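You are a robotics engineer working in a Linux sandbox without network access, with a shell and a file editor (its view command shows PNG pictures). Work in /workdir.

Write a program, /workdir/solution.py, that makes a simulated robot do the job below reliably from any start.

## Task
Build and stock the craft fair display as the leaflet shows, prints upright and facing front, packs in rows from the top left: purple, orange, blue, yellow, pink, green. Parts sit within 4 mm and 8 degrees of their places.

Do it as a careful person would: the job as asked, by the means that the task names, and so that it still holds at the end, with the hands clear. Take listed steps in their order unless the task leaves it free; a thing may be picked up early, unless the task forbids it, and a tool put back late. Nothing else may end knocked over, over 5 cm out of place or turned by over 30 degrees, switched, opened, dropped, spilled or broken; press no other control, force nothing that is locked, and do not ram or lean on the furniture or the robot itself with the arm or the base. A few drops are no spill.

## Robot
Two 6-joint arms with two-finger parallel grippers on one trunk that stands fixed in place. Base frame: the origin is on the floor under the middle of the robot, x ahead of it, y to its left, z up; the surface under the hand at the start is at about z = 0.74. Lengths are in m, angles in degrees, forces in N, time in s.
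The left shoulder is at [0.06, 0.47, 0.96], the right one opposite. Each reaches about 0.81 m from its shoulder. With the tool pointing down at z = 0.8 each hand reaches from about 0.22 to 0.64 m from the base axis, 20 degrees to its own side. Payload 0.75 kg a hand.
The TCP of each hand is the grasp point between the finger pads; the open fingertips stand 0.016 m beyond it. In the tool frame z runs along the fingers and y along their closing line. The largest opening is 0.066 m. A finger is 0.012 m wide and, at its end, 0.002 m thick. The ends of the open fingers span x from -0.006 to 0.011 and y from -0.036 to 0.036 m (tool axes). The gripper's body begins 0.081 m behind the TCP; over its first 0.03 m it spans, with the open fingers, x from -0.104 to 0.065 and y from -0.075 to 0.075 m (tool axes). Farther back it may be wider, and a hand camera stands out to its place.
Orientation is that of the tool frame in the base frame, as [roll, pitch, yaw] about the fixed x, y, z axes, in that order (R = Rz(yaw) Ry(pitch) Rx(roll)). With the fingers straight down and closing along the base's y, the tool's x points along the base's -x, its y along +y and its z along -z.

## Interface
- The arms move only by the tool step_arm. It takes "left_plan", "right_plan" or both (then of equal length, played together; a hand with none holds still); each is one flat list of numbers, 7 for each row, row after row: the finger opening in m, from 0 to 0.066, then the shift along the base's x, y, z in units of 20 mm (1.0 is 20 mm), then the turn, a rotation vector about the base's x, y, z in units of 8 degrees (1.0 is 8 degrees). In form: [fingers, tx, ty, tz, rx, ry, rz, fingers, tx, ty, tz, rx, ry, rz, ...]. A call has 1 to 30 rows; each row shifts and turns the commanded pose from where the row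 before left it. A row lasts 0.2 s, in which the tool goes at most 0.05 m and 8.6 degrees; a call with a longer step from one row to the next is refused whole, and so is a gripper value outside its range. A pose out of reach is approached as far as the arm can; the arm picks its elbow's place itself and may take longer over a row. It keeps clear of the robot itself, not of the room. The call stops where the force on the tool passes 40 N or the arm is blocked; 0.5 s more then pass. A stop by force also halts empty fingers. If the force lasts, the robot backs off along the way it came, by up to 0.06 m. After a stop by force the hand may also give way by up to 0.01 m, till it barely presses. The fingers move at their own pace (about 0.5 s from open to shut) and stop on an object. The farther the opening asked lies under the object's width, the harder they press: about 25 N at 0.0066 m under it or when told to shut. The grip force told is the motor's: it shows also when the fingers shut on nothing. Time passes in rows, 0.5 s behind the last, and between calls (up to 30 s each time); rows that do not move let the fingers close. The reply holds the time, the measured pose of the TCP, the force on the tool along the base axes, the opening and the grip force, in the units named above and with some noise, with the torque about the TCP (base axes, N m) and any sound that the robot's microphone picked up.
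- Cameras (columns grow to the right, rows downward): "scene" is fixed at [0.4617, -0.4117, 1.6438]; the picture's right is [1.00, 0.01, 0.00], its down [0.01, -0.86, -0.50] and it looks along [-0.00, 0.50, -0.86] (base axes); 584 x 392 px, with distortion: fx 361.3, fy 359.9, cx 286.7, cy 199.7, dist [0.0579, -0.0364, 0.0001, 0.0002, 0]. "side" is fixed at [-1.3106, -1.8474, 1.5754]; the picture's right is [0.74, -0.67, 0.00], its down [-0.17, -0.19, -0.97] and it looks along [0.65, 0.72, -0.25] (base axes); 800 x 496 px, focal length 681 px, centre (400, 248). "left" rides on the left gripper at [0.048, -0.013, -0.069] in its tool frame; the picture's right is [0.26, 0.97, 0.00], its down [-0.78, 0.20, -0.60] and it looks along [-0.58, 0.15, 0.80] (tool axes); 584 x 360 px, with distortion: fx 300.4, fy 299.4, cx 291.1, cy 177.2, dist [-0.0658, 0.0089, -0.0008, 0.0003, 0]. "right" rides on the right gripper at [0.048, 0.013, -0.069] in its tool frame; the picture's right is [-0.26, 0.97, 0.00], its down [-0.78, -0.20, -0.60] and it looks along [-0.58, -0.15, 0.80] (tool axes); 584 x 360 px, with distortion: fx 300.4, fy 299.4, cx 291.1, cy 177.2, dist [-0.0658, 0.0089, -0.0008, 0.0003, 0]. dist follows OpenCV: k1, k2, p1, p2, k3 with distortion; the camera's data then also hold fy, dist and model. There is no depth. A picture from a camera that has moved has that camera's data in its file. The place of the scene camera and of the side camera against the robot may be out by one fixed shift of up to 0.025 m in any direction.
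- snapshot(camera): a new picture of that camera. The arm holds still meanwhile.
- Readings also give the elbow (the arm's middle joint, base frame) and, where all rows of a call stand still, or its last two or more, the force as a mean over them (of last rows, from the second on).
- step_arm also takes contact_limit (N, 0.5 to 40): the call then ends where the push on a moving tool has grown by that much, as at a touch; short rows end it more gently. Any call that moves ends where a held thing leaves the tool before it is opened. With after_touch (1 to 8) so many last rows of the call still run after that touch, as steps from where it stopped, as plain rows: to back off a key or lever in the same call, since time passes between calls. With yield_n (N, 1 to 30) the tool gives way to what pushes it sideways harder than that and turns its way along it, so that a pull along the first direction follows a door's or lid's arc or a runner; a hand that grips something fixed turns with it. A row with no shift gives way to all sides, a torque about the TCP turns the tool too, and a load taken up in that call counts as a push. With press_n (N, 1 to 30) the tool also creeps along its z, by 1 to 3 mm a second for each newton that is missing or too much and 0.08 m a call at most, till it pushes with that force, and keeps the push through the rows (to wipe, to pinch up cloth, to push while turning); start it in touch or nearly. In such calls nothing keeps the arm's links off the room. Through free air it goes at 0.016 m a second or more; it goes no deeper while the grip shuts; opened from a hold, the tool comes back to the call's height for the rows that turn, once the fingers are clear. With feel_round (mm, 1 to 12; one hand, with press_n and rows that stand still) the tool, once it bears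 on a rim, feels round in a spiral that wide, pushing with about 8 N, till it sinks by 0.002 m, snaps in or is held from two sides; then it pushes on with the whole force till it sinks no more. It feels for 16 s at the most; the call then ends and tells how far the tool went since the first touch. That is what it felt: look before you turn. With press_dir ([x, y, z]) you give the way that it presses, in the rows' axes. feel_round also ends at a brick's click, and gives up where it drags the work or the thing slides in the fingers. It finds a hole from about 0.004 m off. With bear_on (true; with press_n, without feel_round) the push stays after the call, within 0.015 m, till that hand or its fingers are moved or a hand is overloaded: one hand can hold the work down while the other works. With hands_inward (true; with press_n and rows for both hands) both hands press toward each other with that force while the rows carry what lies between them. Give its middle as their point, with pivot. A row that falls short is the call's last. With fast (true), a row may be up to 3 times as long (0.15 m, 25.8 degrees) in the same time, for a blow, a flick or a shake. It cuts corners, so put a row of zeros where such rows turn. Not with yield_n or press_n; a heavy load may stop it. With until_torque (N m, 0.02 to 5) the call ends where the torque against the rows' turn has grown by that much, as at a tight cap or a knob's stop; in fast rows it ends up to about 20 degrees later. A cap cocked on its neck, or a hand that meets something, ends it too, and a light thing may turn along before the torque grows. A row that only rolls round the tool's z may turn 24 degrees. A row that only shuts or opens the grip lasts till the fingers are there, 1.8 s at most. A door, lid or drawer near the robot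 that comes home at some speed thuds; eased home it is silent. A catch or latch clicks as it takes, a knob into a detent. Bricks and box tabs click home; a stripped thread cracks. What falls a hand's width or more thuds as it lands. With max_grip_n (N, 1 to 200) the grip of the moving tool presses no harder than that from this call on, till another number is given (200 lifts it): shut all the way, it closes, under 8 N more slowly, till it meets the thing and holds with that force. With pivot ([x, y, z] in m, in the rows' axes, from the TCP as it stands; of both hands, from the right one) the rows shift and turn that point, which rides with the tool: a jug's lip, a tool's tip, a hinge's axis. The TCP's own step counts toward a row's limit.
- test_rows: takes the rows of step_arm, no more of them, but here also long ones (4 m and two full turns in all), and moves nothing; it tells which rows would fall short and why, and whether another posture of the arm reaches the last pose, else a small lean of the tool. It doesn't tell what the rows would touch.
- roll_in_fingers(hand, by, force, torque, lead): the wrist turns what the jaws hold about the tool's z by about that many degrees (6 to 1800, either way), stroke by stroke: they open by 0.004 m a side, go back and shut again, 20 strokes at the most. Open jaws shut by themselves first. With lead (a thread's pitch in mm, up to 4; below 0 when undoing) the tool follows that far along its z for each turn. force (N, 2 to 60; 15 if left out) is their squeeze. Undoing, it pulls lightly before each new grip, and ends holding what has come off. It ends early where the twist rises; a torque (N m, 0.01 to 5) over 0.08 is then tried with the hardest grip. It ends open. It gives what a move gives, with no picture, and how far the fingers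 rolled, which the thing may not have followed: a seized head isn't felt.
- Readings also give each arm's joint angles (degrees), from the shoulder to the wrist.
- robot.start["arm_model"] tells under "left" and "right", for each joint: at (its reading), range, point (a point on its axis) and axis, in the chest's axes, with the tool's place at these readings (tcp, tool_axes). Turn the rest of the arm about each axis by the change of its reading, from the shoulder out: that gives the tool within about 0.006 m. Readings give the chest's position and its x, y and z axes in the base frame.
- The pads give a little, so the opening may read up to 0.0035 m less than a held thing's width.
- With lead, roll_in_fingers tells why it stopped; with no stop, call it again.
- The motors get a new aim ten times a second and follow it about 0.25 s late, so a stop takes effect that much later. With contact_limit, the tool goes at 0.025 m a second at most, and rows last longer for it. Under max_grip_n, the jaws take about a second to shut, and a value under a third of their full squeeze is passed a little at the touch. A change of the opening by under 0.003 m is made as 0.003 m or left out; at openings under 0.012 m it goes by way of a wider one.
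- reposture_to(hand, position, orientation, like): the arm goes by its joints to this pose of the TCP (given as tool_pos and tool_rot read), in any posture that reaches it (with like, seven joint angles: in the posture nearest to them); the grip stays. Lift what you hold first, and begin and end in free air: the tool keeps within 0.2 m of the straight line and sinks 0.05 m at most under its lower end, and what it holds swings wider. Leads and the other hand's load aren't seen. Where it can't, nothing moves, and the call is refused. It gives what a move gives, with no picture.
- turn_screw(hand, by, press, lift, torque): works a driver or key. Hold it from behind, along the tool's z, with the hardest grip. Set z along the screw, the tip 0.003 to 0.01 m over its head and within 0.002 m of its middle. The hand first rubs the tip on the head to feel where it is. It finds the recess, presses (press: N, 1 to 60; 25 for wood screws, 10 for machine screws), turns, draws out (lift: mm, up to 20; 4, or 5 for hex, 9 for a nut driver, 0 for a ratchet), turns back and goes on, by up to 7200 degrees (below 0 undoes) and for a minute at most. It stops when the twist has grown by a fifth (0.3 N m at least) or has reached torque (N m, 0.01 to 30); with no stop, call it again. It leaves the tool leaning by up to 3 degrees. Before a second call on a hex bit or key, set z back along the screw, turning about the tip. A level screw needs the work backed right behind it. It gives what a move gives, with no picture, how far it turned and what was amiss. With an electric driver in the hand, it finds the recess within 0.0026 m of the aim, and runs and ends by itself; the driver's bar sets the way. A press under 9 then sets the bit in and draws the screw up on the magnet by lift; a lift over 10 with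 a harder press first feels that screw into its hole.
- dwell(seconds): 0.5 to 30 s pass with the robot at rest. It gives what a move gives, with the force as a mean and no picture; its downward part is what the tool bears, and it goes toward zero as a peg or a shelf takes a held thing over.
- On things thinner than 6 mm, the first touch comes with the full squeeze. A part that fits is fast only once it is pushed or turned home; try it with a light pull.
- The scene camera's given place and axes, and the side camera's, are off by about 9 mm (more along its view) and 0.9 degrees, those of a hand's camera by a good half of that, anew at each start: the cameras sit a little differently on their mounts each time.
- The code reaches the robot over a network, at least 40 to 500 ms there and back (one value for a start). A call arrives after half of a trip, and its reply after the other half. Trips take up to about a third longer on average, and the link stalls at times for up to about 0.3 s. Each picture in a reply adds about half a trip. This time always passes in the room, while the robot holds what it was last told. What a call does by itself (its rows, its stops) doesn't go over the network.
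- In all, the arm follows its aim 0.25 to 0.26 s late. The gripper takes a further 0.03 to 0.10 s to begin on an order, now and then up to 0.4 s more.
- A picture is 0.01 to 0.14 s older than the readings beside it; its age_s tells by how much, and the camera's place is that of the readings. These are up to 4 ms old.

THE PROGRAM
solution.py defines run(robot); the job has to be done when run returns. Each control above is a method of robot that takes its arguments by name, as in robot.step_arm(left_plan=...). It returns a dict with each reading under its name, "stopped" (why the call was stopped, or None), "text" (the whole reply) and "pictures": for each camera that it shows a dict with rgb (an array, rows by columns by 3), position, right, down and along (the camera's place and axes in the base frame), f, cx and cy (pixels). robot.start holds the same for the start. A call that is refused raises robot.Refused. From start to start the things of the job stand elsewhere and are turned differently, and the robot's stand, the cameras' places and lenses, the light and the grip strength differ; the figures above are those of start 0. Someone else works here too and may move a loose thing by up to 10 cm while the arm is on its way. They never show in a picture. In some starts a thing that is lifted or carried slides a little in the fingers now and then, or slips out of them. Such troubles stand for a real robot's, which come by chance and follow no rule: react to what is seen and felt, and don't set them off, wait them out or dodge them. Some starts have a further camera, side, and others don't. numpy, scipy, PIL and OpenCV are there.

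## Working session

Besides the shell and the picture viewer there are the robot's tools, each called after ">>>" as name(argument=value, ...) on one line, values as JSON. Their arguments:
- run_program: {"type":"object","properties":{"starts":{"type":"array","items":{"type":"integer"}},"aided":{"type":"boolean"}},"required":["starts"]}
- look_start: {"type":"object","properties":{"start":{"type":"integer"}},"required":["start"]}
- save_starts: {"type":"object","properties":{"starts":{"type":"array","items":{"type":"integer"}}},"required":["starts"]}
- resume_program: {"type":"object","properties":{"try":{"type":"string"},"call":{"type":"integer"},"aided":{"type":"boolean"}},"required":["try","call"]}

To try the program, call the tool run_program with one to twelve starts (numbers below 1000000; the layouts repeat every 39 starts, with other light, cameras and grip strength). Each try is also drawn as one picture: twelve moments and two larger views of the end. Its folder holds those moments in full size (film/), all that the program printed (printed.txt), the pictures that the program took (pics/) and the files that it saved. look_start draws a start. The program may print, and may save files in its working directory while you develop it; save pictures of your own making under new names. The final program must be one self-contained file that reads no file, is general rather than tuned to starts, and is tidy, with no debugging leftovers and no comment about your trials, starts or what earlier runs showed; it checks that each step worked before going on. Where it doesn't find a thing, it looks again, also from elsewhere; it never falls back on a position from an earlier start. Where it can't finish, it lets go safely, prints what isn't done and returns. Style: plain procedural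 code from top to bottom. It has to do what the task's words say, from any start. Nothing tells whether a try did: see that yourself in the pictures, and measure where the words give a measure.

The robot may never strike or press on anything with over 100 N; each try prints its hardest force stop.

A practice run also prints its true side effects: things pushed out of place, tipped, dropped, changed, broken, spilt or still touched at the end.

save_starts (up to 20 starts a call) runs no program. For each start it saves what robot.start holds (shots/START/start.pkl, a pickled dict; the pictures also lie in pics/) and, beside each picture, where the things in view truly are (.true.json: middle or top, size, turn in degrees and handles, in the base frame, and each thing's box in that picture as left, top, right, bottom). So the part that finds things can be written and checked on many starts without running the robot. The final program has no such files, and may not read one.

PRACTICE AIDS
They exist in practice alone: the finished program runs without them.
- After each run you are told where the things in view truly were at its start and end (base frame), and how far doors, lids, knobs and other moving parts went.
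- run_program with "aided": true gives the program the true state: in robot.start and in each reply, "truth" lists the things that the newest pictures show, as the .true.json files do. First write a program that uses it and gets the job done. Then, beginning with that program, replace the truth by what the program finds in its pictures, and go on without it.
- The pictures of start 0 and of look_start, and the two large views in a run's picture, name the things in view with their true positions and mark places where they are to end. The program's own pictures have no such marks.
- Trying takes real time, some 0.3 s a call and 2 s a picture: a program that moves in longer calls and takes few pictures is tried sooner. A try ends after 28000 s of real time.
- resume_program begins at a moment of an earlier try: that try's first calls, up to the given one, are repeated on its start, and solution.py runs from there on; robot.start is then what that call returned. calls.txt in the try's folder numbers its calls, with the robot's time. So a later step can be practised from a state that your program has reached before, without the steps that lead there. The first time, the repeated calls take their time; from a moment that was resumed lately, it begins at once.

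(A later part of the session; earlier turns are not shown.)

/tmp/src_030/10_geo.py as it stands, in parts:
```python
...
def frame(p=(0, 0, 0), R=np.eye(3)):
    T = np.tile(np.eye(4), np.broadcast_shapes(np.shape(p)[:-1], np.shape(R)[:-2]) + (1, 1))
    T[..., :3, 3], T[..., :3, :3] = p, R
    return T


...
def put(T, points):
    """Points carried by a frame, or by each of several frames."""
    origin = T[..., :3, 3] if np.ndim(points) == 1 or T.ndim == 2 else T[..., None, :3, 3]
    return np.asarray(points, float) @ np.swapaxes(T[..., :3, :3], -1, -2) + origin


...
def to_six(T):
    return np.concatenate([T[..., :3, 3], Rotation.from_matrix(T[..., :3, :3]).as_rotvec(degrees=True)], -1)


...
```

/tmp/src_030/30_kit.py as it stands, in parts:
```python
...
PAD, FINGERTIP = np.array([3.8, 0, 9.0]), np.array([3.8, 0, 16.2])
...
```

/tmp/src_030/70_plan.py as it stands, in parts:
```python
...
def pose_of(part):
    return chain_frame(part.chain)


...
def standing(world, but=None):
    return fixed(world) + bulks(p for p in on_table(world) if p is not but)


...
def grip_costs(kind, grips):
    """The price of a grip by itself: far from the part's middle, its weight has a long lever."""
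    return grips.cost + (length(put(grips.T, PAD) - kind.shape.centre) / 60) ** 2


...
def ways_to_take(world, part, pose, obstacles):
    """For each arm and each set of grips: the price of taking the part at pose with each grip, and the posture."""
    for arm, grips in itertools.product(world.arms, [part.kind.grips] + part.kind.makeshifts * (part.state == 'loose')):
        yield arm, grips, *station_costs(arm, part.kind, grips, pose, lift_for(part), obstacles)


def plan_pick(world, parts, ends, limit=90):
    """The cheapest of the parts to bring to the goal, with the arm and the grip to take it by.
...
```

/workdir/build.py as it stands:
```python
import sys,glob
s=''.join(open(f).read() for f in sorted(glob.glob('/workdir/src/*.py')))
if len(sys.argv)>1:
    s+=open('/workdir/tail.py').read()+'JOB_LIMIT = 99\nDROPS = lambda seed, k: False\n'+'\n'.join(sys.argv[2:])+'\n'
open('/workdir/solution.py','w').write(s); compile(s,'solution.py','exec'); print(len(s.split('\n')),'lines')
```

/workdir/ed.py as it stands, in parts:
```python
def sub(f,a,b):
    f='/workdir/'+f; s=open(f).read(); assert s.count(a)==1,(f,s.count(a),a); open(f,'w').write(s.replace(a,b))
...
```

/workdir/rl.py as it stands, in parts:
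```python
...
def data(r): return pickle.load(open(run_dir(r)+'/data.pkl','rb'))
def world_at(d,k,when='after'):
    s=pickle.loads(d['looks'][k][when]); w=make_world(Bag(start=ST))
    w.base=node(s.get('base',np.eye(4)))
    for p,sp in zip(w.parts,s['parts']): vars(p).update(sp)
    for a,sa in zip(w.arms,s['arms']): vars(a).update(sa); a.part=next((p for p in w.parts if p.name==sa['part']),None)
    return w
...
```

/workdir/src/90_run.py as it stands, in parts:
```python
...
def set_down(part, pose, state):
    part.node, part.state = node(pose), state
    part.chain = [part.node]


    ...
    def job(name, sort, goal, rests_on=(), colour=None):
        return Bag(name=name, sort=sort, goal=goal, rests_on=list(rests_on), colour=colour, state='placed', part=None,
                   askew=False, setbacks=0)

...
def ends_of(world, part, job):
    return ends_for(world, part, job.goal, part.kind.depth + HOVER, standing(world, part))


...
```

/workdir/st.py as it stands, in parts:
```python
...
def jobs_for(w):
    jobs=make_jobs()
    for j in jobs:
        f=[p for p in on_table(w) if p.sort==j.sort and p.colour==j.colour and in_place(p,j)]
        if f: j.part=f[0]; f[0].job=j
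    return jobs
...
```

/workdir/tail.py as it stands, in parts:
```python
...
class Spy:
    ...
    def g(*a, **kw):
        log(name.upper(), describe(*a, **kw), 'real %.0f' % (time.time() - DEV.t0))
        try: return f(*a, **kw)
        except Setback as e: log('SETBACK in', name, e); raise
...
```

```bash
cd /workdir && cat src/30_kit.py; cat st.py; cat g5.py
```

```text
# ---------------------------------------------------------------- the hand and the arm's links, as shapes

PAD, FINGERTIP = np.array([3.8, 0, 9.0]), np.array([3.8, 0, 16.2])
WIDE_OPEN = 66


@lru_cache(None)
def finger_shape(side):
    """A finger at zero opening, in the tool's frame."""
    mirror = np.array([1, side, 1])
    a, b, c, d = np.array([(-1.24, .14, 16.2), (8.79, .14, 16.2), (8.79, 1.85, 16.2), (-1.24, 1.85, 16.2)]) * mirror
    e, f, g, h = np.array([(-19.6, 5.1, -36), (18.96, 5.1, -36), (19.26, 24.3, -36), (-17, 24.3, -36)]) * mirror
    inner, outer, near, far = np.array([(0, -1, -.08), (0, 1, .33), (1, 0, .25), (-1, 0, .33)]) * mirror
    solids = [np.array([a, b, c, d, e, f, g, h]),
              np.vstack([[e, f, g, h], corners((-23, 27), (6, 27), (-48, -59)) * mirror]),
              corners((-19, 18), (7, 27), (-59, -75)) * mirror]
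    edges = [edge(a, b, inner, Z), edge(a, e, inner, far), edge(c, g, near, outer), edge(b, f, inner, near)]
    return make_shape(solids, edges, DARK)


@lru_cache(None)
def palm_shape(side):
    wrist = [(x, y, z) for x, y in turn(Z, np.arange(8) * 45.0)[:, :2, 0] * 40 for z in (-138, -225)]
    mount = [(x, y, z) for y in (-24, 24) for x, z in [(-100, -99), (-62, -112), (-72, -138), (-112, -120)]]
    return make_shape([corners((-18, 20), (-74, 74), (-73, -102)), corners((-40, 20), (-17, 17), (-96, -140)),
                       corners((18, 66), (2 * side, 25 * side), (-68, -93)), np.array(mount),
                       corners((-75, -30), (-16, 16), (-114, -140)), np.array(wrist)], [], DARK)


@lru_cache(None)
def palm_skin(side):
    return skin(palm_shape(side).solids, 9)


@lru_cache(None)
def hand_shape(side, opening):
    solids = [s + Y * k * opening / 2 for k in (-1, 1) for s in finger_shape(k).solids]
    shape = make_shape(solids + palm_shape(side).solids, [], DARK)
    shape.cloud = make_cloud(np.vstack([skin(solids, 5), palm_skin(side)]))
    return shape


@lru_cache(None)
def link_shapes():
    upper = make_shape([corners((-30, 30), (-40, 40), (0, 320)), corners((-30, 90), (-40, 40), (265, 335))], [], DARK)
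    fore = make_shape([corners((-32, 32), (-36, 36), (-30, 325))], [], DARK)
    for shape in (upper, fore):
        shape.cloud = make_cloud(skin(shape.solids, 22))
    return upper, fore


@lru_cache(None)
def shoulder_shape():
    return make_shape([np.vstack([circle(55, z, 12) for z in (-122, 40)])], [], DARK)


# ---------------------------------------------------------------- the kit
# The board's frame lies on the mat under the middle of the base: x to the back, y to the left, z up.
# A part's frame lies at the middle of its lower end, with the board's axes when the part is in its place.

STEPS = [(-48, 26), (-10, 50), (28, 74)]
SIDE_SLOTS = [85, -85]
SIGN_SLOT, TAG_SLOT, POCKET = (60, 0, 128), (-48, 141, 2), (-42.2, -141.8, 3.8)
RACKS = [(15, -205, 3), (15, -253, 3)]
SIGN_HOLDER, TAG_HOLDER = (85, 310, 2), (-130, 130, 2)
PACK_HOLDERS = [(x, y, 2) for x in (-115, -20, 75) for y in (-315, -393)]
SHELF_HEIGHT, NOTCH_DEPTH, PACK_DEPTH, HOLDER_DEPTH = 22, 5, 14, 12
PRINTED = ('sign', 'pack', 'tag')
PACK_HUES = {'purple': 272, 'orange': 22, 'blue': 208, 'yellow': 48, 'pink': 335, 'green': 140}


def fixture_shapes():
    """What stands fast on the table, by name."""
    slots = [e for y in SIDE_SLOTS for e in slot_edges((-45.5, 45.5), around(y, 3.5), 14, 1.5)]
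    slots += slot_edges(around(TAG_SLOT[0], 2), around(TAG_SLOT[1], 23.5), 14, 1.5)
    slots += slot_edges(around(POCKET[0], 18.2), around(POCKET[1], 18.2), 14, 1.5)
    mat = [(-190, 130), (-435, 435), (-8, -0.4)]
    shapes = {'table': make_shape([corners((-236, 500), (-565, 573), (-40, -8))], [], LIGHT),
              'mat': make_shape([corners(*mat)], [e for e in box_edges(*mat) if min(e[2], e[5]) > -4], DARK),
              'base': block((-76, 76), (-170, 170), (0, 14), WOODEN, slots)}
    holders = [(p, 72, 14, 13.8) for p in RACKS] + [(p, 11, 37, 13.8) for p in PACK_HOLDERS]
    holders += [(SIGN_HOLDER, 11, 117, 15.7), (TAG_HOLDER, 10.5, 29.5, 13.8)]
    for k, (p, x, y, top) in enumerate(holders):
        shapes[f'holder {k}'] = block(around(p[0], x), around(p[1], y), (0, top), WOODEN)
    return shapes


def room_shapes():
    """What stands round the mat and must not be touched: the wall, the chest, the basket, the leaflet and the shirts."""
    slope = [(x, y, z) for y in (-600, 600) for x, z in [(238, -8), (238, 40), (385, 280), (385, 900), (600, 900), (600, -8)]]
    solids = [corners((-900, 600), (592, 700), (-100, 900)), corners((20, 600), (-1500, -570), (-700, 165)),
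              corners((220, 430), (320, 570), (-8, 115)), np.array(slope, float)]
    return [make_shape([solid], [], LIGHT) for solid in solids]


def side_shape():
    outline = [(-70, 11), (-45, 11), (-45, 0), (45, 0), (45, 11), (71, 11), (71, 161), (64.5, 161), (62.5, 159),
               (62.5, 137), (57.5, 137), (57.5, 159), (55.5, 161), (49.2, 161)]
    pieces = [[(-45, 0), (45, 0), (45, 11), (-45, 11)], [(-70, 11), (71, 11), (71, 23), (-70, 23)],
              [(38.6, 71), (71, 71), (71, 137), (45.9, 137), (38.6, 85)],
              [(45.9, 137), (57.5, 137), (57.5, 161), (49.2, 161)], [(62.5, 137), (71, 137), (71, 161), (62.5, 161)]]
    for k, (x, z) in reversed(list(enumerate(STEPS))):
        z, front = z - 3, x - 24 if k else -70
        lip = [(x - 10.6, z), (x - 10.6, z + 8), (x - 12.6, z + 10), (front, z + 10)]
        outline += [(x + 10.6, z + 14), (x + 10.6, z)] + lip
        pieces.append(lip + [(front - 1.7 * (k > 0), z)])
        if k:
            pieces.append([(x - 27.4, z - 24), (71, z - 24), (71, z), (x - 25.7, z), (x - 27.4, z - 10)])
    solids = [np.array([(x, y, z) for x, z in piece for y in (-3, 3)], float) for piece in pieces]
    return make_shape(solids, prism_edges(outline, 1, -3, 3), WOODEN)


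def notched_bar(half, height, depth, tone, more=()):
    """A shelf or the sign: it spans both sides, with a notch for each."""
    notch = [(-5.6, 0), (-3.8, 1.8), (-3.8, depth), (3.8, depth), (3.8, 1.8), (5.6, 0)]
    outline = [(-110, 0)] + [(c + y, z) for c in (-85, 85) for y, z in notch] + [(110, 0), (110, height), (-110, height)]
    solids = [corners((-half, half), (-110, 110), (depth, height))]
    solids += [corners((-half, half), y, (0, depth)) for y in [(-110, -88.8), (-81.2, 81.2), (88.8, 110)]]
    return make_shape(solids, prism_edges(outline, 0, -half, half) + list(more), tone)


def spray_shape():
    """A square bottle with round corners, a collar, a cap, and a ring on its +x side."""
    def square(inset, z, count=24):
        return circle(7.5 - inset, z, count) + 9.3 * np.sign(circle(1, 0, count))

    rings = [[circle(1), square(1.8, 0), square(0, 1.4), square(0, 59.5), square(3, 61)],
             [circle(1, 66), circle(12, 66), circle(12, 79.5), circle(10.6, 79.5)],
             [circle(10.6, 80.5), circle(10.6, 100.8), circle(9.4, 102), circle(1, 102)],
             put(frame((22, 0, 77)) @ spin(1, -np.arange(0, 361, 22.5)), circle(1.05, 0, 8) + 9 * X)]
    edges = [e for row in rings for e in round_edges(row)]
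    edges += [edge(a, b, a + b - 132 * Z, a + b - 132 * Z, Z, rule=4, runs_on=9)
              for a, b in zip(circle(12, 66), np.roll(circle(12, 66), 1, 0))]
    solids = [np.vstack(row) for row in [(square(0, 0.5, 8), square(0, 59.5, 8), circle(9, 65, 8)),
                                         (circle(12, 66, 12), circle(12, 79.5, 12)), (circle(10.6, 79.5, 12), circle(10.6, 101.5, 12))]]
    shape = make_shape(solids, edges, MIXED)
    shape.bulk = make_shape(solids + [corners((11, 32.2), (-1.5, 1.5), (66.5, 87.5))], [], MIXED)
    return shape


def grid(x, y, z):
    return corners(*(np.atleast_1d(v) for v in (x, y, z)))


def make_grips(bulk, pinches, sink=0):
    """pinches: for each way of taking the part, the closing axis, the width, the points and a surcharge.
    With sink, the points lie off its faces, and the fingertips go on by so much, down to what it lies on."""
    frames, widths, costs = [], [], []
    for axis, width, points, surcharge in pinches:
        reference = Z if abs(axis[2]) < 0.5 else X
        ways = turn(axis, np.arange(0, 360, 15.0)) @ reference
        for y in (axis, -axis):
            R = np.stack([np.cross(y, ways), np.broadcast_to(y, ways.shape), ways], -1)
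            frames.append((frame(points[:, None], R) @ frame(-PAD)).reshape(-1, 4, 4))
            widths += [width] * len(frames[-1])
            costs += [surcharge] * len(frames[-1])
    frames, widths = np.concatenate(frames), np.array(widths)
    aloof = distance_to(bulk, put(frames, FINGERTIP)) * bool(sink)
    room, costs = np.where(aloof < 4.5, 8.0, 0), np.array(costs) + 4 * (aloof > 3.5)
    for side, back in itertools.product((-1, 1), (0, 20)):
        close_in(room, make_cloud(palm_skin(side)), drawn_back(frames, back), [(bulk, np.eye(4))])
    for width, back in itertools.product(np.unique(widths), (0, 12, 24)):
        spare = np.where(widths == width, 2.0, -1)
        close_in(spare, hand_shape(1, opening_for(width)).cloud, drawn_back(frames, back), [(bulk, np.eye(4))])
        room[(widths == width) & (spare < 2 - 1.5 * bool(sink))] = 0
    keep = room >= 8
    return Bag(T=frames[keep], width=widths[keep], cost=costs[keep], lean=np.eye(4), sink=sink)


def make_kind(shape, pinches, seat, gates, rests, turns=(0,), lookalikes=np.eye(4)[None], by_rim=(), leans=(), clarity=1):
    """seat: the points that go into its slot; gates: the heights over its place at which it may catch on a rim;
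    rests: the ways in which it can lie on the table, in groups, the likelier first; turns: its equal ways round;
    lookalikes: the turns about its middle that leave its outline nearly the same; by_rim: pinches for when it lies flat;
    leans: angles about its length from which the closing fingers roll it straight;
    clarity: how much of its outline shows, beside that of a thing that isn't see-through."""
    def about_middle(T):
        return frame(shape.centre) @ T @ frame(-shape.centre)

    bulk = getattr(shape, 'bulk', shape)
    grips = make_grips(bulk, pinches)
    shifts = [Bag(**dict(vars(grips), cost=grips.cost + 4, lean=about_middle(spin(1, a)))) for a in leans]
    if by_rim:
        out = np.outer([-1, 1], shape.half == shape.half.min()) * (shape.half.min() + length(FINGERTIP - PAD) + 2)
        shifts.append(make_grips(bulk, [(axis, width, (points[:, None] + out).reshape(-1, 3), surcharge)
                                        for axis, width, points, surcharge in by_rim], 2 * shape.half.min() + 3))
    return Bag(shape=shape, bulk=bulk, cloud=make_cloud(skin(bulk.solids, 6)), seat=np.array(seat, float), gates=gates,
               depth=gates[0], rests=rests, turns=turns, lookalikes=about_middle(lookalikes), grips=grips,
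               makeshifts=shifts, clarity=clarity)


def opening_for(width):
    return int(min(width + 12, WIDE_OPEN))


def part_kinds():
    def band(x, y, low, high):
        return print_edges(x, np.array([(-y, low), (-y, high), (y, high), (y, low)]), 0)

    side = side_shape()
    panel = print_edges(-2, circle(7.7, 0, 16) + np.sign(circle(1, 0, 16)) * [15.4, 5, 0] + 30.15 * Y, 3)
    discs = [e for y in (-19.1, -6.35, 6.35, 19.1) for e in print_edges(-2, circle(4.8, 0, 12) + [y, 9.5, 0], 0.7)]
    faces = grid(np.arange(-62, 70, 12.0), 0, np.r_[19, 30:160:12.0])
    faces = faces[(distance_to(side, faces[:, None] + turn(Y, np.arange(8) * 45.0) @ X * 6.5) < 1e-3).all(1)]
    square_grips = [(axis, 34, grid(0, 0, (14, 26, 38, 50)) + aside * np.cross(axis, Z) - abs(aside) * Z, abs(aside) / 4)
                    for axis in (X, Y) for aside in (-6, 0, 6)]
    round_grips = [(axis, 21, grid(0, 0, 93), 2) for axis in turn(Z, np.arange(0, 180, 15.0)) @ X]
    slots = [e for y in (-40, 40) for e in slot_edges((-2.8, 2.8), around(y, 31), SHELF_HEIGHT, 1.5)]
    span, unslotted, notches = np.r_[-100, -75:76:12.5, 100], (-100, -75, 0, 75, 100), [(0, -85, 0), (0, 85, 0)]
    flat, upright, quarters = [spin(1, 90), spin(1, -90)], [np.eye(4)], [0, 90, 180, 270]
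    card_ways = np.vstack([spin(0, quarters), spin(2, 180) @ spin(0, quarters)])
    return {
        'side': make_kind(side, [(Y, 6, faces, 0)], [(-45, 0, 0), (45, 0, 0)], [11], [[spin(0, 90), spin(0, -90)]],
                          by_rim=[(Z, 47, grid(-10, 0, 23.5), 0), (Z, 57, grid(-28, 0, 28.5), 2), (X, 32, grid(54.8, 0, 79), 3),
                                  (Z, 22, grid(-65, 0, 22), 5), (X, 28, grid(57, 0, 112), 5), (X, 26, grid(58, 0, 131), 7)]),
        'shelf': make_kind(notched_bar(10, SHELF_HEIGHT, NOTCH_DEPTH, LIGHT, slots),
                           [(X, 20, grid(0, span, (11, 15)), 0), (X, 20, grid(0, span[::2], (4, 19)), 3),
                            (Z, 22, grid((-3, 3), unslotted, 11), 1), (Z, 22, grid((-7, 7), unslotted, 11), 3)],
                           notches, [10, NOTCH_DEPTH], [[spin(1, a) for a in (0, 90, 180)]], (0, 180),
                           lookalikes=spin(1, quarters), leans=(-16, 16)),
        'sign': make_kind(notched_bar(2, 64, 12, DARK, band(-2, -84, 34.2, 52.5)), [(X, 4, grid(0, span, (10, 40, 54)), 0)],
                          notches, [36, 12], [flat], lookalikes=card_ways[::4],
                          by_rim=[(Z, 64, grid(0, (-60, -30, 0, 30, 60), 32), 0)]),
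        'pack': make_kind(block((-2, 2), (-29.8, 29.8), (0, 62), MIXED, band(-2, 29, 47.7, 60.8) + panel + discs),
                          [(X, 4, grid(0, (-21, -10, 0, 10, 21), (9, 30, 42, 53)), 0),
                           (Y, 60, grid(0, 0, (22, 30, 38, 46, 54)), 1)], [(0, -30, 0), (0, 30, 0)], [PACK_DEPTH], [flat],
                          lookalikes=card_ways, by_rim=[(Y, 60, grid(0, 0, (16, 31, 46)), 0), (Z, 62, grid(0, (-15, 0, 15), 31), 2)]),
        'tag': make_kind(block((-1.5, 1.5), (-22.5, 22.5), (0, 60), LIGHT, band(-1.5, 21.7, 53.6, 59)),
                         [(X, 3, grid(0, (-13, 0, 13), (9, 30, 40, 51)), 0),
                          (Y, 45, grid(0, 0, (30, 40, 50)), 3)], [(0, -22, 0), (0, 22, 0)], [12], [flat],
                         lookalikes=card_ways[::2], by_rim=[(Y, 45, grid(0, 0, (16, 30, 44)), 0), (Z, 60, grid(0, 0, 30), 2)]),
        'spray': make_kind(spray_shape(), square_grips + round_grips,
                           corners((-14, 14), (-14, 14), (0,)), [10.5], [upright, [spin(1, -90), spin(0, 90), spin(0, -90)]],
                           lookalikes=spin(2, quarters), clarity=0.8),
    }
# helpers to redo take_stock offline
exec(open('/workdir/rl.py').read())
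def views_of(d,ks):
    out=[]
    for k in ks:
        w,vs=look_views(d,k); out+=[frozen(v,arm_items(w,v.arm)) for v in vs]
    return out
def jobs_for(w):
    jobs=make_jobs()
    for j in jobs:
        f=[p for p in on_table(w) if p.sort==j.sort and p.colour==j.colour and in_place(p,j)]
        if f: j.part=f[0]; f[0].job=j
    return jobs
def crop(v,c,r,scale,names=None):
    pc=put(inv(chain_frame(v.chain)),c); px=project(v,pc)
    if pc[2]<20 or not in_picture(v,px): return None
    R=r*v.lens[0]/pc[2]; im=draw(v,scale,names,flip=False); x0,y0=np.maximum(px-R,0)*scale; x1,y1=(px+R)*scale
    return cv2.resize(im[int(y0):int(y1),int(x0):int(x1)],(380,380))
exec(open('st.py').read())
d=data('028_start65'); views=views_of(d,range(55,67)); w=world_at(d,66); jobs=jobs_for(w)
p=next(p for p in w.parts if p.name=='pack 6'); print(p.state,p.seen,len(wedged_guesses(p)),wedged_guesses(w.parts[8]))
survey(w,views); find_anywhere(w,views,p); print(p.state,to_six(pose_of(p)).round(1),p.ways)
review(w,jobs,views); print(p.state,to_six(pose_of(p)).round(1))
job=next(j for j in jobs if not j.part); plan=plan_pick(w,[p],ends_of(w,p,job)); print(job.name,plan and plan.cost)
```

```bash
cd /workdir && cat rl.py; grep -n "no way\|shelf" runs/031_start137/log.txt | head -70
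```

```text
# helpers for logged runs
exec(open('/workdir/dev.py').read()); exec(src('10','20','30','40','50','60','70','8','90'))
import os
if os.path.exists('/tmp/kinds.pkl') and os.path.getmtime('/tmp/kinds.pkl')>os.path.getmtime('/workdir/src/30_kit.py'): K=pickle.load(open('/tmp/kinds.pkl','rb'))
else: K=part_kinds(); pickle.dump(K,open('/tmp/kinds.pkl','wb'))
part_kinds=lambda:K
ST=pickle.load(open('/workdir/shots/0/start.pkl','rb'))
def run_dir(r): return sorted(glob.glob(f'/workdir/runs/{r}*'))[0]
def data(r): return pickle.load(open(run_dir(r)+'/data.pkl','rb'))
def world_at(d,k,when='after'):
    s=pickle.loads(d['looks'][k][when]); w=make_world(Bag(start=ST))
    w.base=node(s.get('base',np.eye(4)))
    for p,sp in zip(w.parts,s['parts']): vars(p).update(sp)
    for a,sa in zip(w.arms,s['arms']): vars(a).update(sa); a.part=next((p for p in w.parts if p.name==sa['part']),None)
    return w
def pic_view(d,i,w):
    n,name,png,lens,q,width=d['pics'][i]; arm=w.arms[name=='right']
    v=Bag(rgb=cv2.imdecode(png,cv2.IMREAD_COLOR).astype(np.float32),lens=lens,chain=[arm.node,arm.mount],arm=arm,q=q,width=width); v.items=table_items(w)+arm_items(w,arm); return v
def look_views(d,k,when='after'):
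    w=world_at(d,k,when); return w,[pic_view(d,i,w) for i in d['looks'][k]['pics']]
if __name__=='__main__' and sys.argv[0].endswith('rl.py'):
    d=data(sys.argv[1]); ims=[];lab=[]
    for k in eval(sys.argv[2]):
        w,vs=look_views(d,k,sys.argv[5] if len(sys.argv)>5 else 'after')
        for v in vs: ims.append(draw(v,float(sys.argv[4]) if len(sys.argv)>4 else 1.3)); lab.append(f'{k} {v.arm.name}')
    montage(ims,int(sys.argv[3]),'/workdir/v/m.png',1,lab)
22:  25.1         shelf 1 loose [ -5.  310.   -0.1] [  0.3  -0.1 178. ]
23:  25.1         shelf 2 loose [-60.1 312.1  -0.3] [ 0.1 -0.  -0. ]
24:  25.1         shelf 3 loose [-151.1  278.3   -0.2] [ -0.3  -0.1 157.5]
88: 136.2 DO_JOB bottom shelf real 429
89: 136.2 PICK_UP shelf 1 left cost 4.8 lean0 sink0 w20 p[ 0  0 15] a[ 0. -0. -1.] c[ 0.  1. -0.] real 432
92: 145.2        REFUTED shelf 1 loose 0.25/171
93: 145.2        shelf 1 loose 0.25/171 at [ -5.  310.   -0.1  -0.5  -0.2 178. ] moved [0. 0. 0. 0. 0. 0.] [-0. -6. -6. -6.]
94: 145.2        shelf 2 loose 0.98/185 at [-60.  312.1  -0.1  -0.1   0.1   0.1] moved [ 0.1  0.   0.2 -0.1  0.   0.1]
95: 145.2        shelf 3 loose 1.00/56 at [-151.1  278.3   -0.2    0.2   -0.   157.5] moved [-0.  -0.  -0.   0.1  0.1 -0. ]
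96: 145.2 SETBACK in pick_up the shelf 1 is not seen where it was
97: 145.2 SETBACK in do_job the shelf 1 is not seen where it was
103: 151.1        REFUTED shelf 1 loose 0.00/62
108: 155.7        REFUTED shelf 1 loose 0.00/111
110: 155.7 LOOK_ROUND shelf 1 real 473
128: 201.3         shelf 1 loose [ 57.5 295.9   0.4] [-0.7  0.1  1.6]
129: 201.3         shelf 2 loose [-60.  311.9   0.4] [ 0.2  0.1 -0. ]
130: 201.3         shelf 3 loose [-151.   277.7    0.4] [ -0.4  -0.1 157.5]
132: 201.3 DO_JOB bottom shelf real 574
133: 201.3 PICK_UP shelf 2 left cost 4.8 lean0 sink0 w20 p[ 0  0 15] a[ 0. -0. -1.] c[ 0. -1.  0.] real 578
136: 235.3        shelf 2 loose 0.93/178 at [-60.1 311.7   0.2  -0.2  -0.2  -0. ] moved [-0.1 -0.1 -0.1 -0.3 -0.4  0. ] [  0. -44. -41. -44.]
137: 235.3        shelf 1 loose 1.00/99 at [ 57.4 295.2  -0.1  -0.1  -0.6   1.4] moved [-0.1 -0.8 -0.5 -0.2  0.2 -0.2]
138: 235.3        shelf 3 loose 1.00/171 at [-151.4  278.    -0.2    0.6   -0.   157.5] moved [ 0.5 -0.2 -0.6  0.2 -0.   0.1]
148: 258.1        shelf 2 held 0.96/261 at [-66.1  -1.4  63.2   0.5  -0.6   0.6] moved [ 0.6  0.1 -1.3  0.2  0.   0.1] slip [ 0.1 -0.1  0.7 -0.  -0.3 -0. ] [  0. -71. -69. -71.]
159: 268.0        shelf 2 held 0.97/265 at [-47.    0.7  21.3  -0.1  -0.3  -0.1] moved [-0.1  0.6  0.3 -0.2 -0.2  0. ] slip [-0.  -0.1  0.7  0.  -0.2  0. ] [  0. -90. -88. -90.]
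165: 272.3        shelf 2 placed 0.98/292 at [-47.    0.5  21.3  -0.1  -0.2  -0.1] moved [ 0.1 -0.3  0.  -0.1  0.1  0. ] [   0. -103. -102. -103.]
168: 272.3 DO_JOB middle shelf real 680
169: 272.3 PICK_UP shelf 3 left cost 6.8 lean0 sink0 w20 p[ 0  0 15] a[ 0.    0.26 -0.97] c[0.   0.97 0.26] real 681
172: 279.8        shelf 3 loose 1.00/201 at [-151.   277.8    0.1   -0.3    0.2  157.5] moved [-0.4  0.1  0.3 -0.   0.7 -0.1] [  0. -44. -44. -44.]
181: 292.6        shelf 3 held 0.94/310 at [ -28.    -2.9   90.3    0.3   -0.6 -179.4] moved [-0.3  0.5  0.4 -0.1 -0.1  0.1] slip [-0.6 -0.1 -0.2 -0.  -0.5 -0.1] [  0. -71. -71. -71.]
191: 301.9        shelf 3 held 0.99/286 at [  -9.5   -0.6   45.5    0.5   -0.4 -179.8] moved [ 0.1 -0.2 -0.2 -0.1  0.1  0. ] slip [-0.6 -0.1 -0.1  0.1 -0.7 -0.1] [  0. -90. -90. -90.]
197: 306.7        shelf 3 placed 0.99/323 at [-9.7 -0.7 45.5 -0.2  1.4  0.1] moved [-0.3 -0.1 -0.   0.   1.7 -0.1] [   0. -103. -103. -103.]
200: 306.7 DO_JOB top shelf real 738
201: 306.7 SETBACK in do_job no way to take the part
213: 316.9         shelf 1 loose [ 57.4 296.5  -0.2] [-0.1 -0.1  1.6]
215: 316.9 DO_JOB top shelf real 758
216: 316.9 SETBACK in do_job no way to take the part
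228: 327.7         shelf 1 loose [ 57.6 296.2   0. ] [-1.  -0.1  1.6]
230: 327.7 DO_JOB top shelf real 779
231: 327.7 SETBACK in do_job no way to take the part
243: 338.8         shelf 1 loose [ 57.4 296.1   0.7] [-0.5 -0.1  1.6]
245: 338.8 DO_JOB top shelf real 801
246: 338.8 SETBACK in do_job no way to take the part
260: 353.7         shelf 1 loose [ 57.4 296.1   0.1] [-0.2 -0.   1.6]
262: 353.7 DO_JOB top shelf real 825
263: 353.7 SETBACK in do_job no way to take the part
275: 364.6         shelf 1 loose [ 57.2 296.1   1.1] [-0.3  0.3  1.6]
277: 364.6 DO_JOB top shelf real 842
278: 364.6 PICK_UP shelf 1 left cost 59.9 lean-16 sink0 w20 p[ 0 62 19] a[ 0. -0. -1.] c[ 0. -1.  0.] real 842
281: 374.4        shelf 1 loose 0.98/113 at [ 57.2 295.9   0.9  -0.3  -0.1   1.5] moved [ 0.  -0.2 -0.2 -0.7  0.2 -0.1] [  0. -44. -38. -44.]
290: 387.2        shelf 1 held 0.94/266 at [-127.8   -7.6  256.5  -39.9   11.4   11.4] moved [-1.5  0.1 -2.9  1.6  5.   0.2] slip [ 0.4 -0.   3.5 -5.  -1.9 -0.2] [  0. -71. -67. -71.]
301: 399.4        shelf 1 held 0.95/189 at [-94.3 -22.4 267.8 -42.5   6.    8.8] moved [ 0.1  0.7 -0.5  0.1  0.1 -0.1] slip [-2.9  0.2 -3.2 -0.   0.3 -0.1] [  0. -90. -87. -90.]
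313: 423.4        shelf 1 held 0.90/374 at [  3.3   2.  122.4  -0.1  -0.5   0.1] moved [ 0.   0.1  0.8 -0.3 -0.6 -0.1] slip [ 0.4 -0.  -1.1  0.5 -0.2  0.4] [   0. -103. -101. -103.]
325: 437.6        shelf 1 held 1.00/319 at [28.2  2.  77.6 -0.1 -0.1 -0. ] moved [-0.2  0.1  0.3 -0.  -0.1 -0. ] slip [ 0.6 -0.1 -1.4  0.4 -0.2  0.3] [   0. -112. -111. -112.]
330: 441.0        shelf 1 held 0.95/364 at [ 28.9   1.7 103.6   0.1  -0.4   0.3] moved [-0.3  0.2 -0.2  0.1 -0.   0. ] slip [ 0.4 -0.  -1.2  0.4 -0.2  0.3] [   0. -118. -117. -118.]
339: 448.7        shelf 1 held 1.00/298 at [28.6  0.1 70.1  0.2 -0.   0. ] moved [-0.1  0.   0.4  0.  -0.1  0.1] slip [ 0.6 -0.1 -1.4  0.4 -0.2  0.3] [   0. -123. -122. -123.]
345: 454.1        shelf 1 placed 1.00/312 at [28.2 -0.1 69.4 -0.1  0.9 -0. ] moved [-0.4 -0.2 -0.6 -0.2  0.9 -0.1] [   0. -126. -126. -126.]
429: 548.7        shelf 1 placed 0.98/305 at [28.5  0.7 69.3  0.2 -0.5 -0.3] moved [ 0.3  0.8 -0.2  0.2 -1.4 -0.3]
437: 556.0        shelf 1 placed 0.97/224 at [29.1  0.5 69.3  0.3 -0.7  0.1] moved [ 0.6 -0.2 -0.   0.1 -0.2  0.3]
442: 560.0        shelf 1 placed 0.99/235 at [29.2  0.5 69.2  0.1 -0.8 -0.1] moved [ 0.1 -0.  -0.1 -0.2 -0.  -0.1]
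458: 583.8        shelf 1 placed 0.96/129 at [28.9  0.3 69.2  0.1 -0.9  0.1] moved [-0.3 -0.2  0.1  0.  -0.1  0.2]
466: 592.4        shelf 1 placed 0.96/163 at [28.6  0.7 69.2 -0.  -1.4 -0.3] moved [-0.3  0.4  0.  -0.2 -0.5 -0.4]
471: 596.6        shelf 1 placed 0.98/168 at [28.5  0.4 69.2  0.  -0.8 -0.2] moved [-0.1 -0.4 -0.1  0.   0.7  0.1]
499: 641.9        shelf 3 placed 0.87/171 at [-9.1 -0.8 44.8  0.  -0.3 -0. ] moved [ 0.6 -0.1 -0.6  0.3 -1.7 -0.1]
508: 651.0        shelf 3 placed 0.86/137 at [-8.8 -0.7 44.8  0.  -0.4 -0.1] moved [ 0.3  0.1 -0.  -0.  -0.1 -0.1]
513: 655.4        shelf 3 placed 0.86/169 at [-8.8 -0.9 44.9  0.1 -0.4  0. ] moved [-0.  -0.3  0.1  0.1 -0.   0.2]
530: 676.4        shelf 3 placed 0.86/100 at [-8.9 -0.6 44.7 -0.1 -0.5 -0. ] moved [-0.1  0.3 -0.2 -0.1 -0.1 -0. ]
538: 684.1        shelf 3 placed 1.00/117 at [-9.1 -0.8 45.2 -0.1 -2.7 -0.5] moved [-0.1 -0.1  0.5 -0.1 -2.1 -0.5]
543: 688.3        shelf 3 placed 0.93/207 at [-8.8 -0.8 44.8 -0.1 -1.  -0. ] moved [ 0.2 -0.1 -0.4  0.   1.7  0.4]
569: 724.8        shelf 2 placed 1.00/247 at [-46.9   0.4  20.7   0.1  -0.5  -0.1] moved [ 0.1 -0.1 -0.6  0.2 -0.3  0. ]
577: 732.8        shelf 2 placed 1.00/177 at [-47.    0.5  20.6   0.   -0.5  -0. ] moved [-0.1  0.1 -0.1 -0.1 -0.1  0.1]
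```

```bash
cd /workdir && cat > g10.py <<'EOF'
exec(open('st.py').read())
import time
d=data('031_start137')
ks=[k for k in range(len(d['looks']))]
# find look near t=316
for k in ks:
    L=d['looks'][k]
    w=world_at(d,k)
    if sum(p.state=='placed' for p in w.parts)==4: k0=k;break
w=world_at(d,k0+2); jobs=jobs_for(w); job=next(j for j in jobs if not j.part); print(k0,job.name)
p=next(p for p in w.parts if p.name=='shelf 1'); print(p.state,to_six(pose_of(p)).round(1))
w.effort=int(sys.argv[1]) if len(sys.argv)>1 else 0
ends=ends_of(w,p,job)
for y in (296,310):
  for x in (63.5,61,59,57.4,55,52,48,44):
    set_down(p,frame((x,y,0)),'loose'); t=time.time()
    best=sorted((float((c+grip_costs(p.kind,g)).min()),a.name,round(float(to_six(g.lean)[4])),put(g.T[(c+grip_costs(p.kind,g)).argmin()],PAD).round().tolist()) for a,g,c,q in ways_to_take(w,p,pose_of(p),standing(w,p)))
    plan=plan_pick(w,[p],ends)
    print(y,x,'gap',round(64-x,1),plan and round(plan.cost,1),best[0],round(time.time()-t,1),flush=True)
EOF
OMP_NUM_THREADS=1 python g10.py
```

```text
35 top shelf
loose [ 57.4 295.2  -0.1  -0.1  -0.6   1.4]
296 63.5 gap 0.5 None (inf, 'left', -16, [0.0, -100.0, 11.0]) 0.3
296 61 gap 3 None (inf, 'left', -16, [0.0, -100.0, 11.0]) 0.3
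296 59 gap 5 None (inf, 'left', -16, [0.0, -100.0, 11.0]) 0.4
296 57.4 gap 6.6 None (inf, 'left', -16, [0.0, -100.0, 11.0]) 0.3
296 55 gap 9 None (inf, 'left', -16, [0.0, -100.0, 11.0]) 0.4
296 52 gap 12 16.9 (14.07398113336458, 'left', -16, [0.0, 12.0, 19.0]) 0.4
296 48 gap 16 14.4 (10.539113061762757, 'left', -16, [0.0, -12.0, 19.0]) 0.4
296 44 gap 20 14.5 (10.564748921389672, 'left', -16, [0.0, -12.0, 19.0]) 0.4
310 63.5 gap 0.5 None (inf, 'left', -16, [0.0, -100.0, 11.0]) 0.3
310 61 gap 3 None (inf, 'left', -16, [0.0, -100.0, 11.0]) 0.4
310 59 gap 5 None (inf, 'left', -16, [0.0, -100.0, 11.0]) 0.4
310 57.4 gap 6.6 None (inf, 'left', -16, [0.0, -100.0, 11.0]) 0.4
310 55 gap 9 None (inf, 'left', -16, [0.0, -100.0, 11.0]) 0.4
310 52 gap 12 16.9 (14.0672413386569, 'left', -16, [0.0, 12.0, 19.0]) 0.4
310 48 gap 16 14.3 (10.583112352871876, 'left', -16, [0.0, -12.0, 19.0]) 0.4
310 44 gap 20 14.4 (10.616431334073944, 'left', -16, [0.0, -12.0, 19.0]) 0.4
```

```bash
cd /workdir && cp -r src /tmp/src_031 && python - <<'EOF'
exec(open('ed.py').read())
sub('src/30_kit.py',"cost=grips.cost + 4, lean=","cost=grips.cost + (a / 8) ** 2, lean=")
sub('src/30_kit.py',"leans=(-16, 16))","leans=(-28, -16, 16, 28))")
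EOF
OMP_NUM_THREADS=1 python g10.py; grep -n "lean" src/*.py | grep -v "^src/30" 
```

```text
35 top shelf
loose [ 57.4 295.2  -0.1  -0.1  -0.6   1.4]
296 63.5 gap 0.5 38.0 (30.331964044064968, 'left', -28, [0.0, -12.0, 19.0]) 0.6
296 61 gap 3 38.1 (30.409913302324263, 'left', -28, [0.0, -12.0, 19.0]) 0.6
296 59 gap 5 38.1 (30.47186009559214, 'left', -28, [0.0, -12.0, 19.0]) 0.6
296 57.4 gap 6.6 38.1 (30.521122012734555, 'left', -28, [0.0, -12.0, 19.0]) 0.6
296 55 gap 9 37.3 (29.752330537367413, 'left', -28, [0.0, -12.0, 19.0]) 0.6
296 52 gap 12 16.9 (14.07398113336458, 'left', -16, [0.0, 12.0, 19.0]) 0.6
296 48 gap 16 14.4 (10.539113061762757, 'left', -16, [0.0, -12.0, 19.0]) 0.7
296 44 gap 20 14.5 (10.564748921389672, 'left', -16, [0.0, -12.0, 19.0]) 0.7
310 63.5 gap 0.5 38.4 (31.440986082959306, 'left', -28, [0.0, -38.0, 19.0]) 0.6
310 61 gap 3 38.5 (31.512660960635152, 'left', -28, [0.0, -38.0, 19.0]) 0.6
310 59 gap 5 38.5 (31.569607505417267, 'left', -28, [0.0, -38.0, 19.0]) 0.6
310 57.4 gap 6.6 38.6 (31.61488415874538, 'left', -28, [0.0, -38.0, 19.0]) 0.6
310 55 gap 9 37.7 (30.840144263949576, 'left', -28, [0.0, -38.0, 19.0]) 0.6
310 52 gap 12 16.9 (14.0672413386569, 'left', -16, [0.0, 12.0, 19.0]) 0.6
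310 48 gap 16 14.3 (10.583112352871876, 'left', -16, [0.0, -12.0, 19.0]) 0.6
310 44 gap 20 14.4 (10.616431334073944, 'left', -16, [0.0, -12.0, 19.0]) 0.6
src/60_look.py:396:def leaning_guesses(world, views, part, count):
src/60_look.py:479:    """Search the views for a missing part on the whole table; one that was seen before may also lean on something."""
src/60_look.py:484:            poses += leaning_guesses(world, views, part, 16) + wedged_guesses(part) if part.seen else []
src/70_plan.py:229:    return Bag(T=grips.T[rows], width=grips.width[rows], cost=grips.cost[rows], lean=grips.lean, sink=grips.sink)
src/70_plan.py:233:    return Bag(T=inv(in_hand(arm))[None], width=np.array([arm.grip_width]), cost=np.zeros(1), lean=np.eye(4), sink=0)
src/70_plan.py:243:    T = pose @ grips.lean @ grips.T
src/80_skill.py:67:    T, width = pose_of(part) @ grip.lean @ grip.T[0], grip.width[0]
src/80_skill.py:100:    T, lift = pose_of(part) @ grip.lean @ grip.T[0], lift_for(part)
src/80_skill.py:114:    shift, swing = gap(T, pose_of(part) @ grip.lean @ grip.T[0])
src/90_run.py:117:    """Whether the part leans or lies on something."""
```

```bash
cd /workdir && cat tail.py
```

```text
# ================================================================ DEV TAIL
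import pickle, time, os, traceback, re
np.set_printoptions(precision=2, suppress=True, linewidth=200)
DEV = Bag(f=None, clock=0, n=0, pics=[], calls=[], world=None, truth=None, t0=time.time(), looks=[], depth=0, drop=None, dropped=set())
def log(*a):
    print('%6.1f' % DEV.clock, *a, file=DEV.f, flush=True)
class Spy:
    def __init__(s, r): s.r, s.start, s.Refused = r, r.start, r.Refused
    def __getattr__(s, name):
        def call(**kw):
            t = time.time(); dropped = False
            if name == 'step_arm' and DEV.drop and DEV.drop[0] + '_plan' in kw:
                key = DEV.drop[0] + '_plan'; busy = np.flatnonzero(np.abs(np.reshape(kw[key], (-1, 7))[:, 1:]).max(1) > 0.05); n = len(busy)
                if n > DEV.drop[1] + 1 and busy[DEV.drop[1] + 1] < 26:
                    kw = {k: np.reshape(v, (-1, 7))[:busy[DEV.drop[1] + 1] + 1].copy() for k, v in kw.items()}
                    kw[key][-2:, 0] = min(0.066, DEV.drop[2] / 1000 + 0.016)
                    kw = {k: [float(x) for x in np.vstack([v, [[v[-1, 0]] + [0] * 6] * 3]).ravel()] for k, v in kw.items()}
                    DEV.drop, dropped = None, key
                else: DEV.drop[1] = max(DEV.drop[1] - n, 2)
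            rep = getattr(s.r, name)(**kw); DEV.n += 1
            if dropped:
                rep = s.r.step_arm(**{dropped: [0.0] * 21}); rep['stopped'] = 'DEV DROP'
            DEV.clock = rep.get('clock', DEV.clock); DEV.last = rep
            if 'truth' in rep: DEV.truth = rep['truth']
            DEV.calls.append((name, kw, {k: v for k, v in rep.items() if k != 'pictures'}, time.time() - t))
            if rep.get('stopped'): log('  STOPPED', rep['stopped'])
            for line in rep['text'].split('\n'):
                if not re.match(r'(clock|left_|right_|chest|left joints|right joints|stops so far|taken|stopped)', line): log('  TEXT', line[:200])
            return rep
        return call
def draw(view, scale=1.5):
    im = cv2.resize(np.clip(view.rgb, 0, 255).astype(np.uint8), None, fx=scale, fy=scale, interpolation=cv2.INTER_CUBIC)
    s = edge_samples(view, [k for k, it in enumerate(view.items) if len(it.shape.p)], 4)
    if len(s.p):
        wh, we = edge_candidates(view, s, 3, 2); ok = (we * np.exp(-.5 * (wh / .5) ** 2)).sum(1) > .1
        for p, o in zip(s.pixel, ok):
            x, y = ((p + .5) * scale - .5); cv2.circle(im, (int(x * 16), int(y * 16)), 14, (0, 255, 0) if o else (255, 0, 0), -1, cv2.LINE_AA, 4)
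    return np.ascontiguousarray(im[::-1, ::-1])
def snapshot_state(world):
    return dict(base=world.base.T, arms=[{k: (v if k not in ('part',) else (v and v.name)) for k, v in vars(a).items() if k not in ('rows', 'stated_mounts')} for a in world.arms],
                parts=[dict(name=p.name, sort=p.sort, state=p.state, colour=p.colour, ways=p.ways, seen=p.seen, home=p.home and Bag(goal=p.home.goal, state=p.home.state, rests_on=[]), chain=p.chain, node=p.node) for p in world.parts])
_hand_view = hand_view
def hand_view(world, arm):
    v = _hand_view(world, arm); DEV.pics.append((DEV.n, arm.name, v.rgb.astype(np.uint8), v.lens, arm.q.copy(), arm.width)); return v
_look = look
def look(world, arms, parts=(), tries=30, **kw):
    before = pickle.dumps(snapshot_state(world)); old = [pose_of(p) for p in parts]; tools = [a.node.T for a in arms]; t = time.process_time()
    m = _look(world, arms, parts, tries, **kw); t = time.process_time() - t
    DEV.looks.append(dict(n=DEV.n, arms=[a.name for a in arms], parts=[p.name for p in parts], before=before, after=pickle.dumps(snapshot_state(world)), pics=list(range(len(DEV.pics) - len(arms), len(DEV.pics))), truth=DEV.truth))
    out = ['  look#%d n%d' % (len(DEV.looks) - 1, DEV.n), '%.1fs' % t, 'known %.2f/%d' % share_found(m, known_names(world) - {p.name for p in parts})]
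    for a, T in zip(arms, tools): out += [a.name[0], to_six(inv(T) @ a.node.T).round(1)]
    log(*out)
    for p in on_table(world):
        if refutes(m, p): log('       REFUTED', p.name, p.state, '%.2f/%d' % share_found(m, [p.name]))
    for p, T in zip(parts, old):
        log('      ', p.name, p.state, '%.2f/%d' % share_found(m, [p.name]), 'at', to_six(pose_of(p)).round(1), 'moved', to_six(inv(T) @ pose_of(p)).round(1), *(['slip', to_six(p.node.T).round(1)] if p.state == 'held' else []), *([p.ways.round()] if len(p.ways) > 1 and p is parts[0] else []))
    return m
_play = play
def play(world, touching=()):
    want = {a.name: (a.plan[-1], len(a.rows)) for a in world.arms if a.rows}
    r = _play(world, touching)
    for a in world.arms:
        if a.name in want:
            q, n = want[a.name]; T = tool_at(a, q)
            log('    play n%d' % DEV.n, a.name[0], n, 'at', a.node.T[:3, 3].round(1), 'miss', (a.node.T - T)[:3, 3].round(1), 'dq', (a.q - q).round(2), 'w %.1f' % a.width, 'F', np.array(DEV.last[a.name + '_ft_force']))
    return r
def gs(g): T = g.T[0]; return 'lean%d sink%d w%d p%s a%s c%s' % (to_six(g.lean)[4], g.sink, g.width[0], put(T, PAD).round().astype(int), T[:3, 2].round(2), T[:3, 0].round(2))
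def traced(name, describe):
    f = globals()[name]
    def g(*a, **kw):
        log(name.upper(), describe(*a, **kw), 'real %.0f' % (time.time() - DEV.t0))
        try: return f(*a, **kw)
        except Setback as e: log('SETBACK in', name, e); raise
    globals()[name] = g
_pick_up = pick_up
def pick_up(world, plan):
    _pick_up(world, plan); job = next(j for j in DEV.jobs if not j.part)
    if DROPS(DEV.seed, [j.name for j in DEV.jobs].index(job.name)) and job.name not in DEV.dropped and plan.part.sort == job.sort:
        DEV.dropped.add(job.name); DEV.drop = [plan.arm.name, int(DEV.rng.integers(2, 11)), plan.arm.width]; log('WILL DROP', plan.part.name, DEV.drop)
class Enough(BaseException): pass
_do_job = do_job
def do_job(world, jobs, job):
    if [j.name for j in jobs].index(job.name) >= JOB_LIMIT: raise Enough
    return _do_job(world, jobs, job)
traced('do_job', lambda w, js, j: j.name)
traced('pick_up', lambda w, p: '%s %s cost %.1f %s' % (p.part.name, p.arm.name, p.cost, gs(p.grip)))
traced('hand_over', lambda w, p: '%s at %s' % (gs(p.taken), to_six(p.meeting).round()))
traced('put_in', lambda w, a, j, way: '%s %s to %s' % (a.name, gs(held_grip(a)), j.goal[:3, 3].round()))
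traced('put_back', lambda w, js: '')
traced('get_clear', lambda w: '')
_find_route = find_route
def find_route(arm, goal, obstacles):
    r = _find_route(arm, goal, obstacles)
    if r[1] > 0: log('  SHORT', arm.name, '%.1f' % r[1])
    return r
_take_stock = take_stock
def take_stock(world, jobs, views=None):
    log('TAKE_STOCK'); t = time.process_time(); _take_stock(world, jobs, views)
    log('  stock %.0fs' % (time.process_time() - t), [(p.name, p.state, p.colour) for p in world.parts if p.state == 'missing' or (p.sort == 'pack' and DEV.n < 60)])
    for p in world.parts:
        if p.state == 'loose' or (p.state == 'placed' and not p.job): log('       ', p.name, p.state, pose_of(p)[:3, 3].round(1), Rotation.from_matrix(pose_of(p)[:3, :3]).as_euler('yxz', degrees=True).round(1))
_follow_base = follow_base
def follow_base(world, jobs, views):
    was = world.base.T; _follow_base(world, jobs, views)
    if world.base.T is not was: log('  BASE MOVED', to_six(world.base.T).round(1))
traced('look_round', lambda w, v, p: p.name)
_make_world = make_world
def make_world(robot):
    DEV.world = _make_world(robot); return DEV.world
_make_jobs = make_jobs
def make_jobs():
    DEV.jobs = _make_jobs(); return DEV.jobs
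_run = run
def run(robot):
    DEV.f = open('log.txt', 'w'); DEV.truth0 = DEV.truth = robot.start.get('truth'); DEV.t0 = time.time()
    DEV.seed = int(abs(sum(robot.start['left_tool_pos']) + 7 * sum(robot.start['right_tool_pos'])) * 1e4); DEV.rng = np.random.default_rng(DEV.seed)
    try: _run(Spy(robot))
    except Enough: print('enough')
    except Exception: print(traceback.format_exc()[-1200:]); log(traceback.format_exc())
    for a in DEV.world.arms: log(a.name, 'errors', a.errors[6:], 'mount', to_six(inv(a.mount.T0) @ a.mount.T), 'board', to_six(a.shoulder @ inv(a.base)))
    pics = [(n, name, cv2.imencode('.png', rgb)[1], lens, q, w) for n, name, rgb, lens, q, w in DEV.pics]
    pickle.dump(dict(pics=pics, calls=DEV.calls, looks=DEV.looks, truth0=DEV.truth0), open('data.pkl', 'wb'))
    print('sim %.0f s, real %.0f s, cpu %.0f s, from %s, calls %d, done %d' % (DEV.clock, time.time() - DEV.t0, time.process_time(), time.strftime('%H:%M:%S', time.gmtime(DEV.t0)), DEV.n, sum(bool(j.part) for j in DEV.jobs)))
```

```bash
cd /workdir && cat > /tmp/force.txt <<'EOF'
JOB_LIMIT = 5
_ways = ways_to_take
def ways_to_take(world, part, pose, obstacles):
    for arm, grips, cost, q in _ways(world, part, pose, obstacles):
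        steep = abs(to_six(grips.lean)[4]) > 25
        high = put(grips.T, PAD)[:, 2] > 18
        yield arm, grips, cost + (0 if part.sort != 'shelf' or world.effort > 1 else np.where(steep & high, 0, 45)), q
EOF
python build.py dev "$(cat /tmp/force.txt)" && tail -8 solution.py
```

```text
2602 lines
DROPS = lambda seed, k: False
JOB_LIMIT = 5
_ways = ways_to_take
def ways_to_take(world, part, pose, obstacles):
    for arm, grips, cost, q in _ways(world, part, pose, obstacles):
        steep = abs(to_six(grips.lean)[4]) > 25
        high = put(grips.T, PAD)[:, 2] > 18
        yield arm, grips, cost + (0 if part.sort != 'shelf' or world.effort > 1 else np.where(steep & high, 0, 45)), q
```

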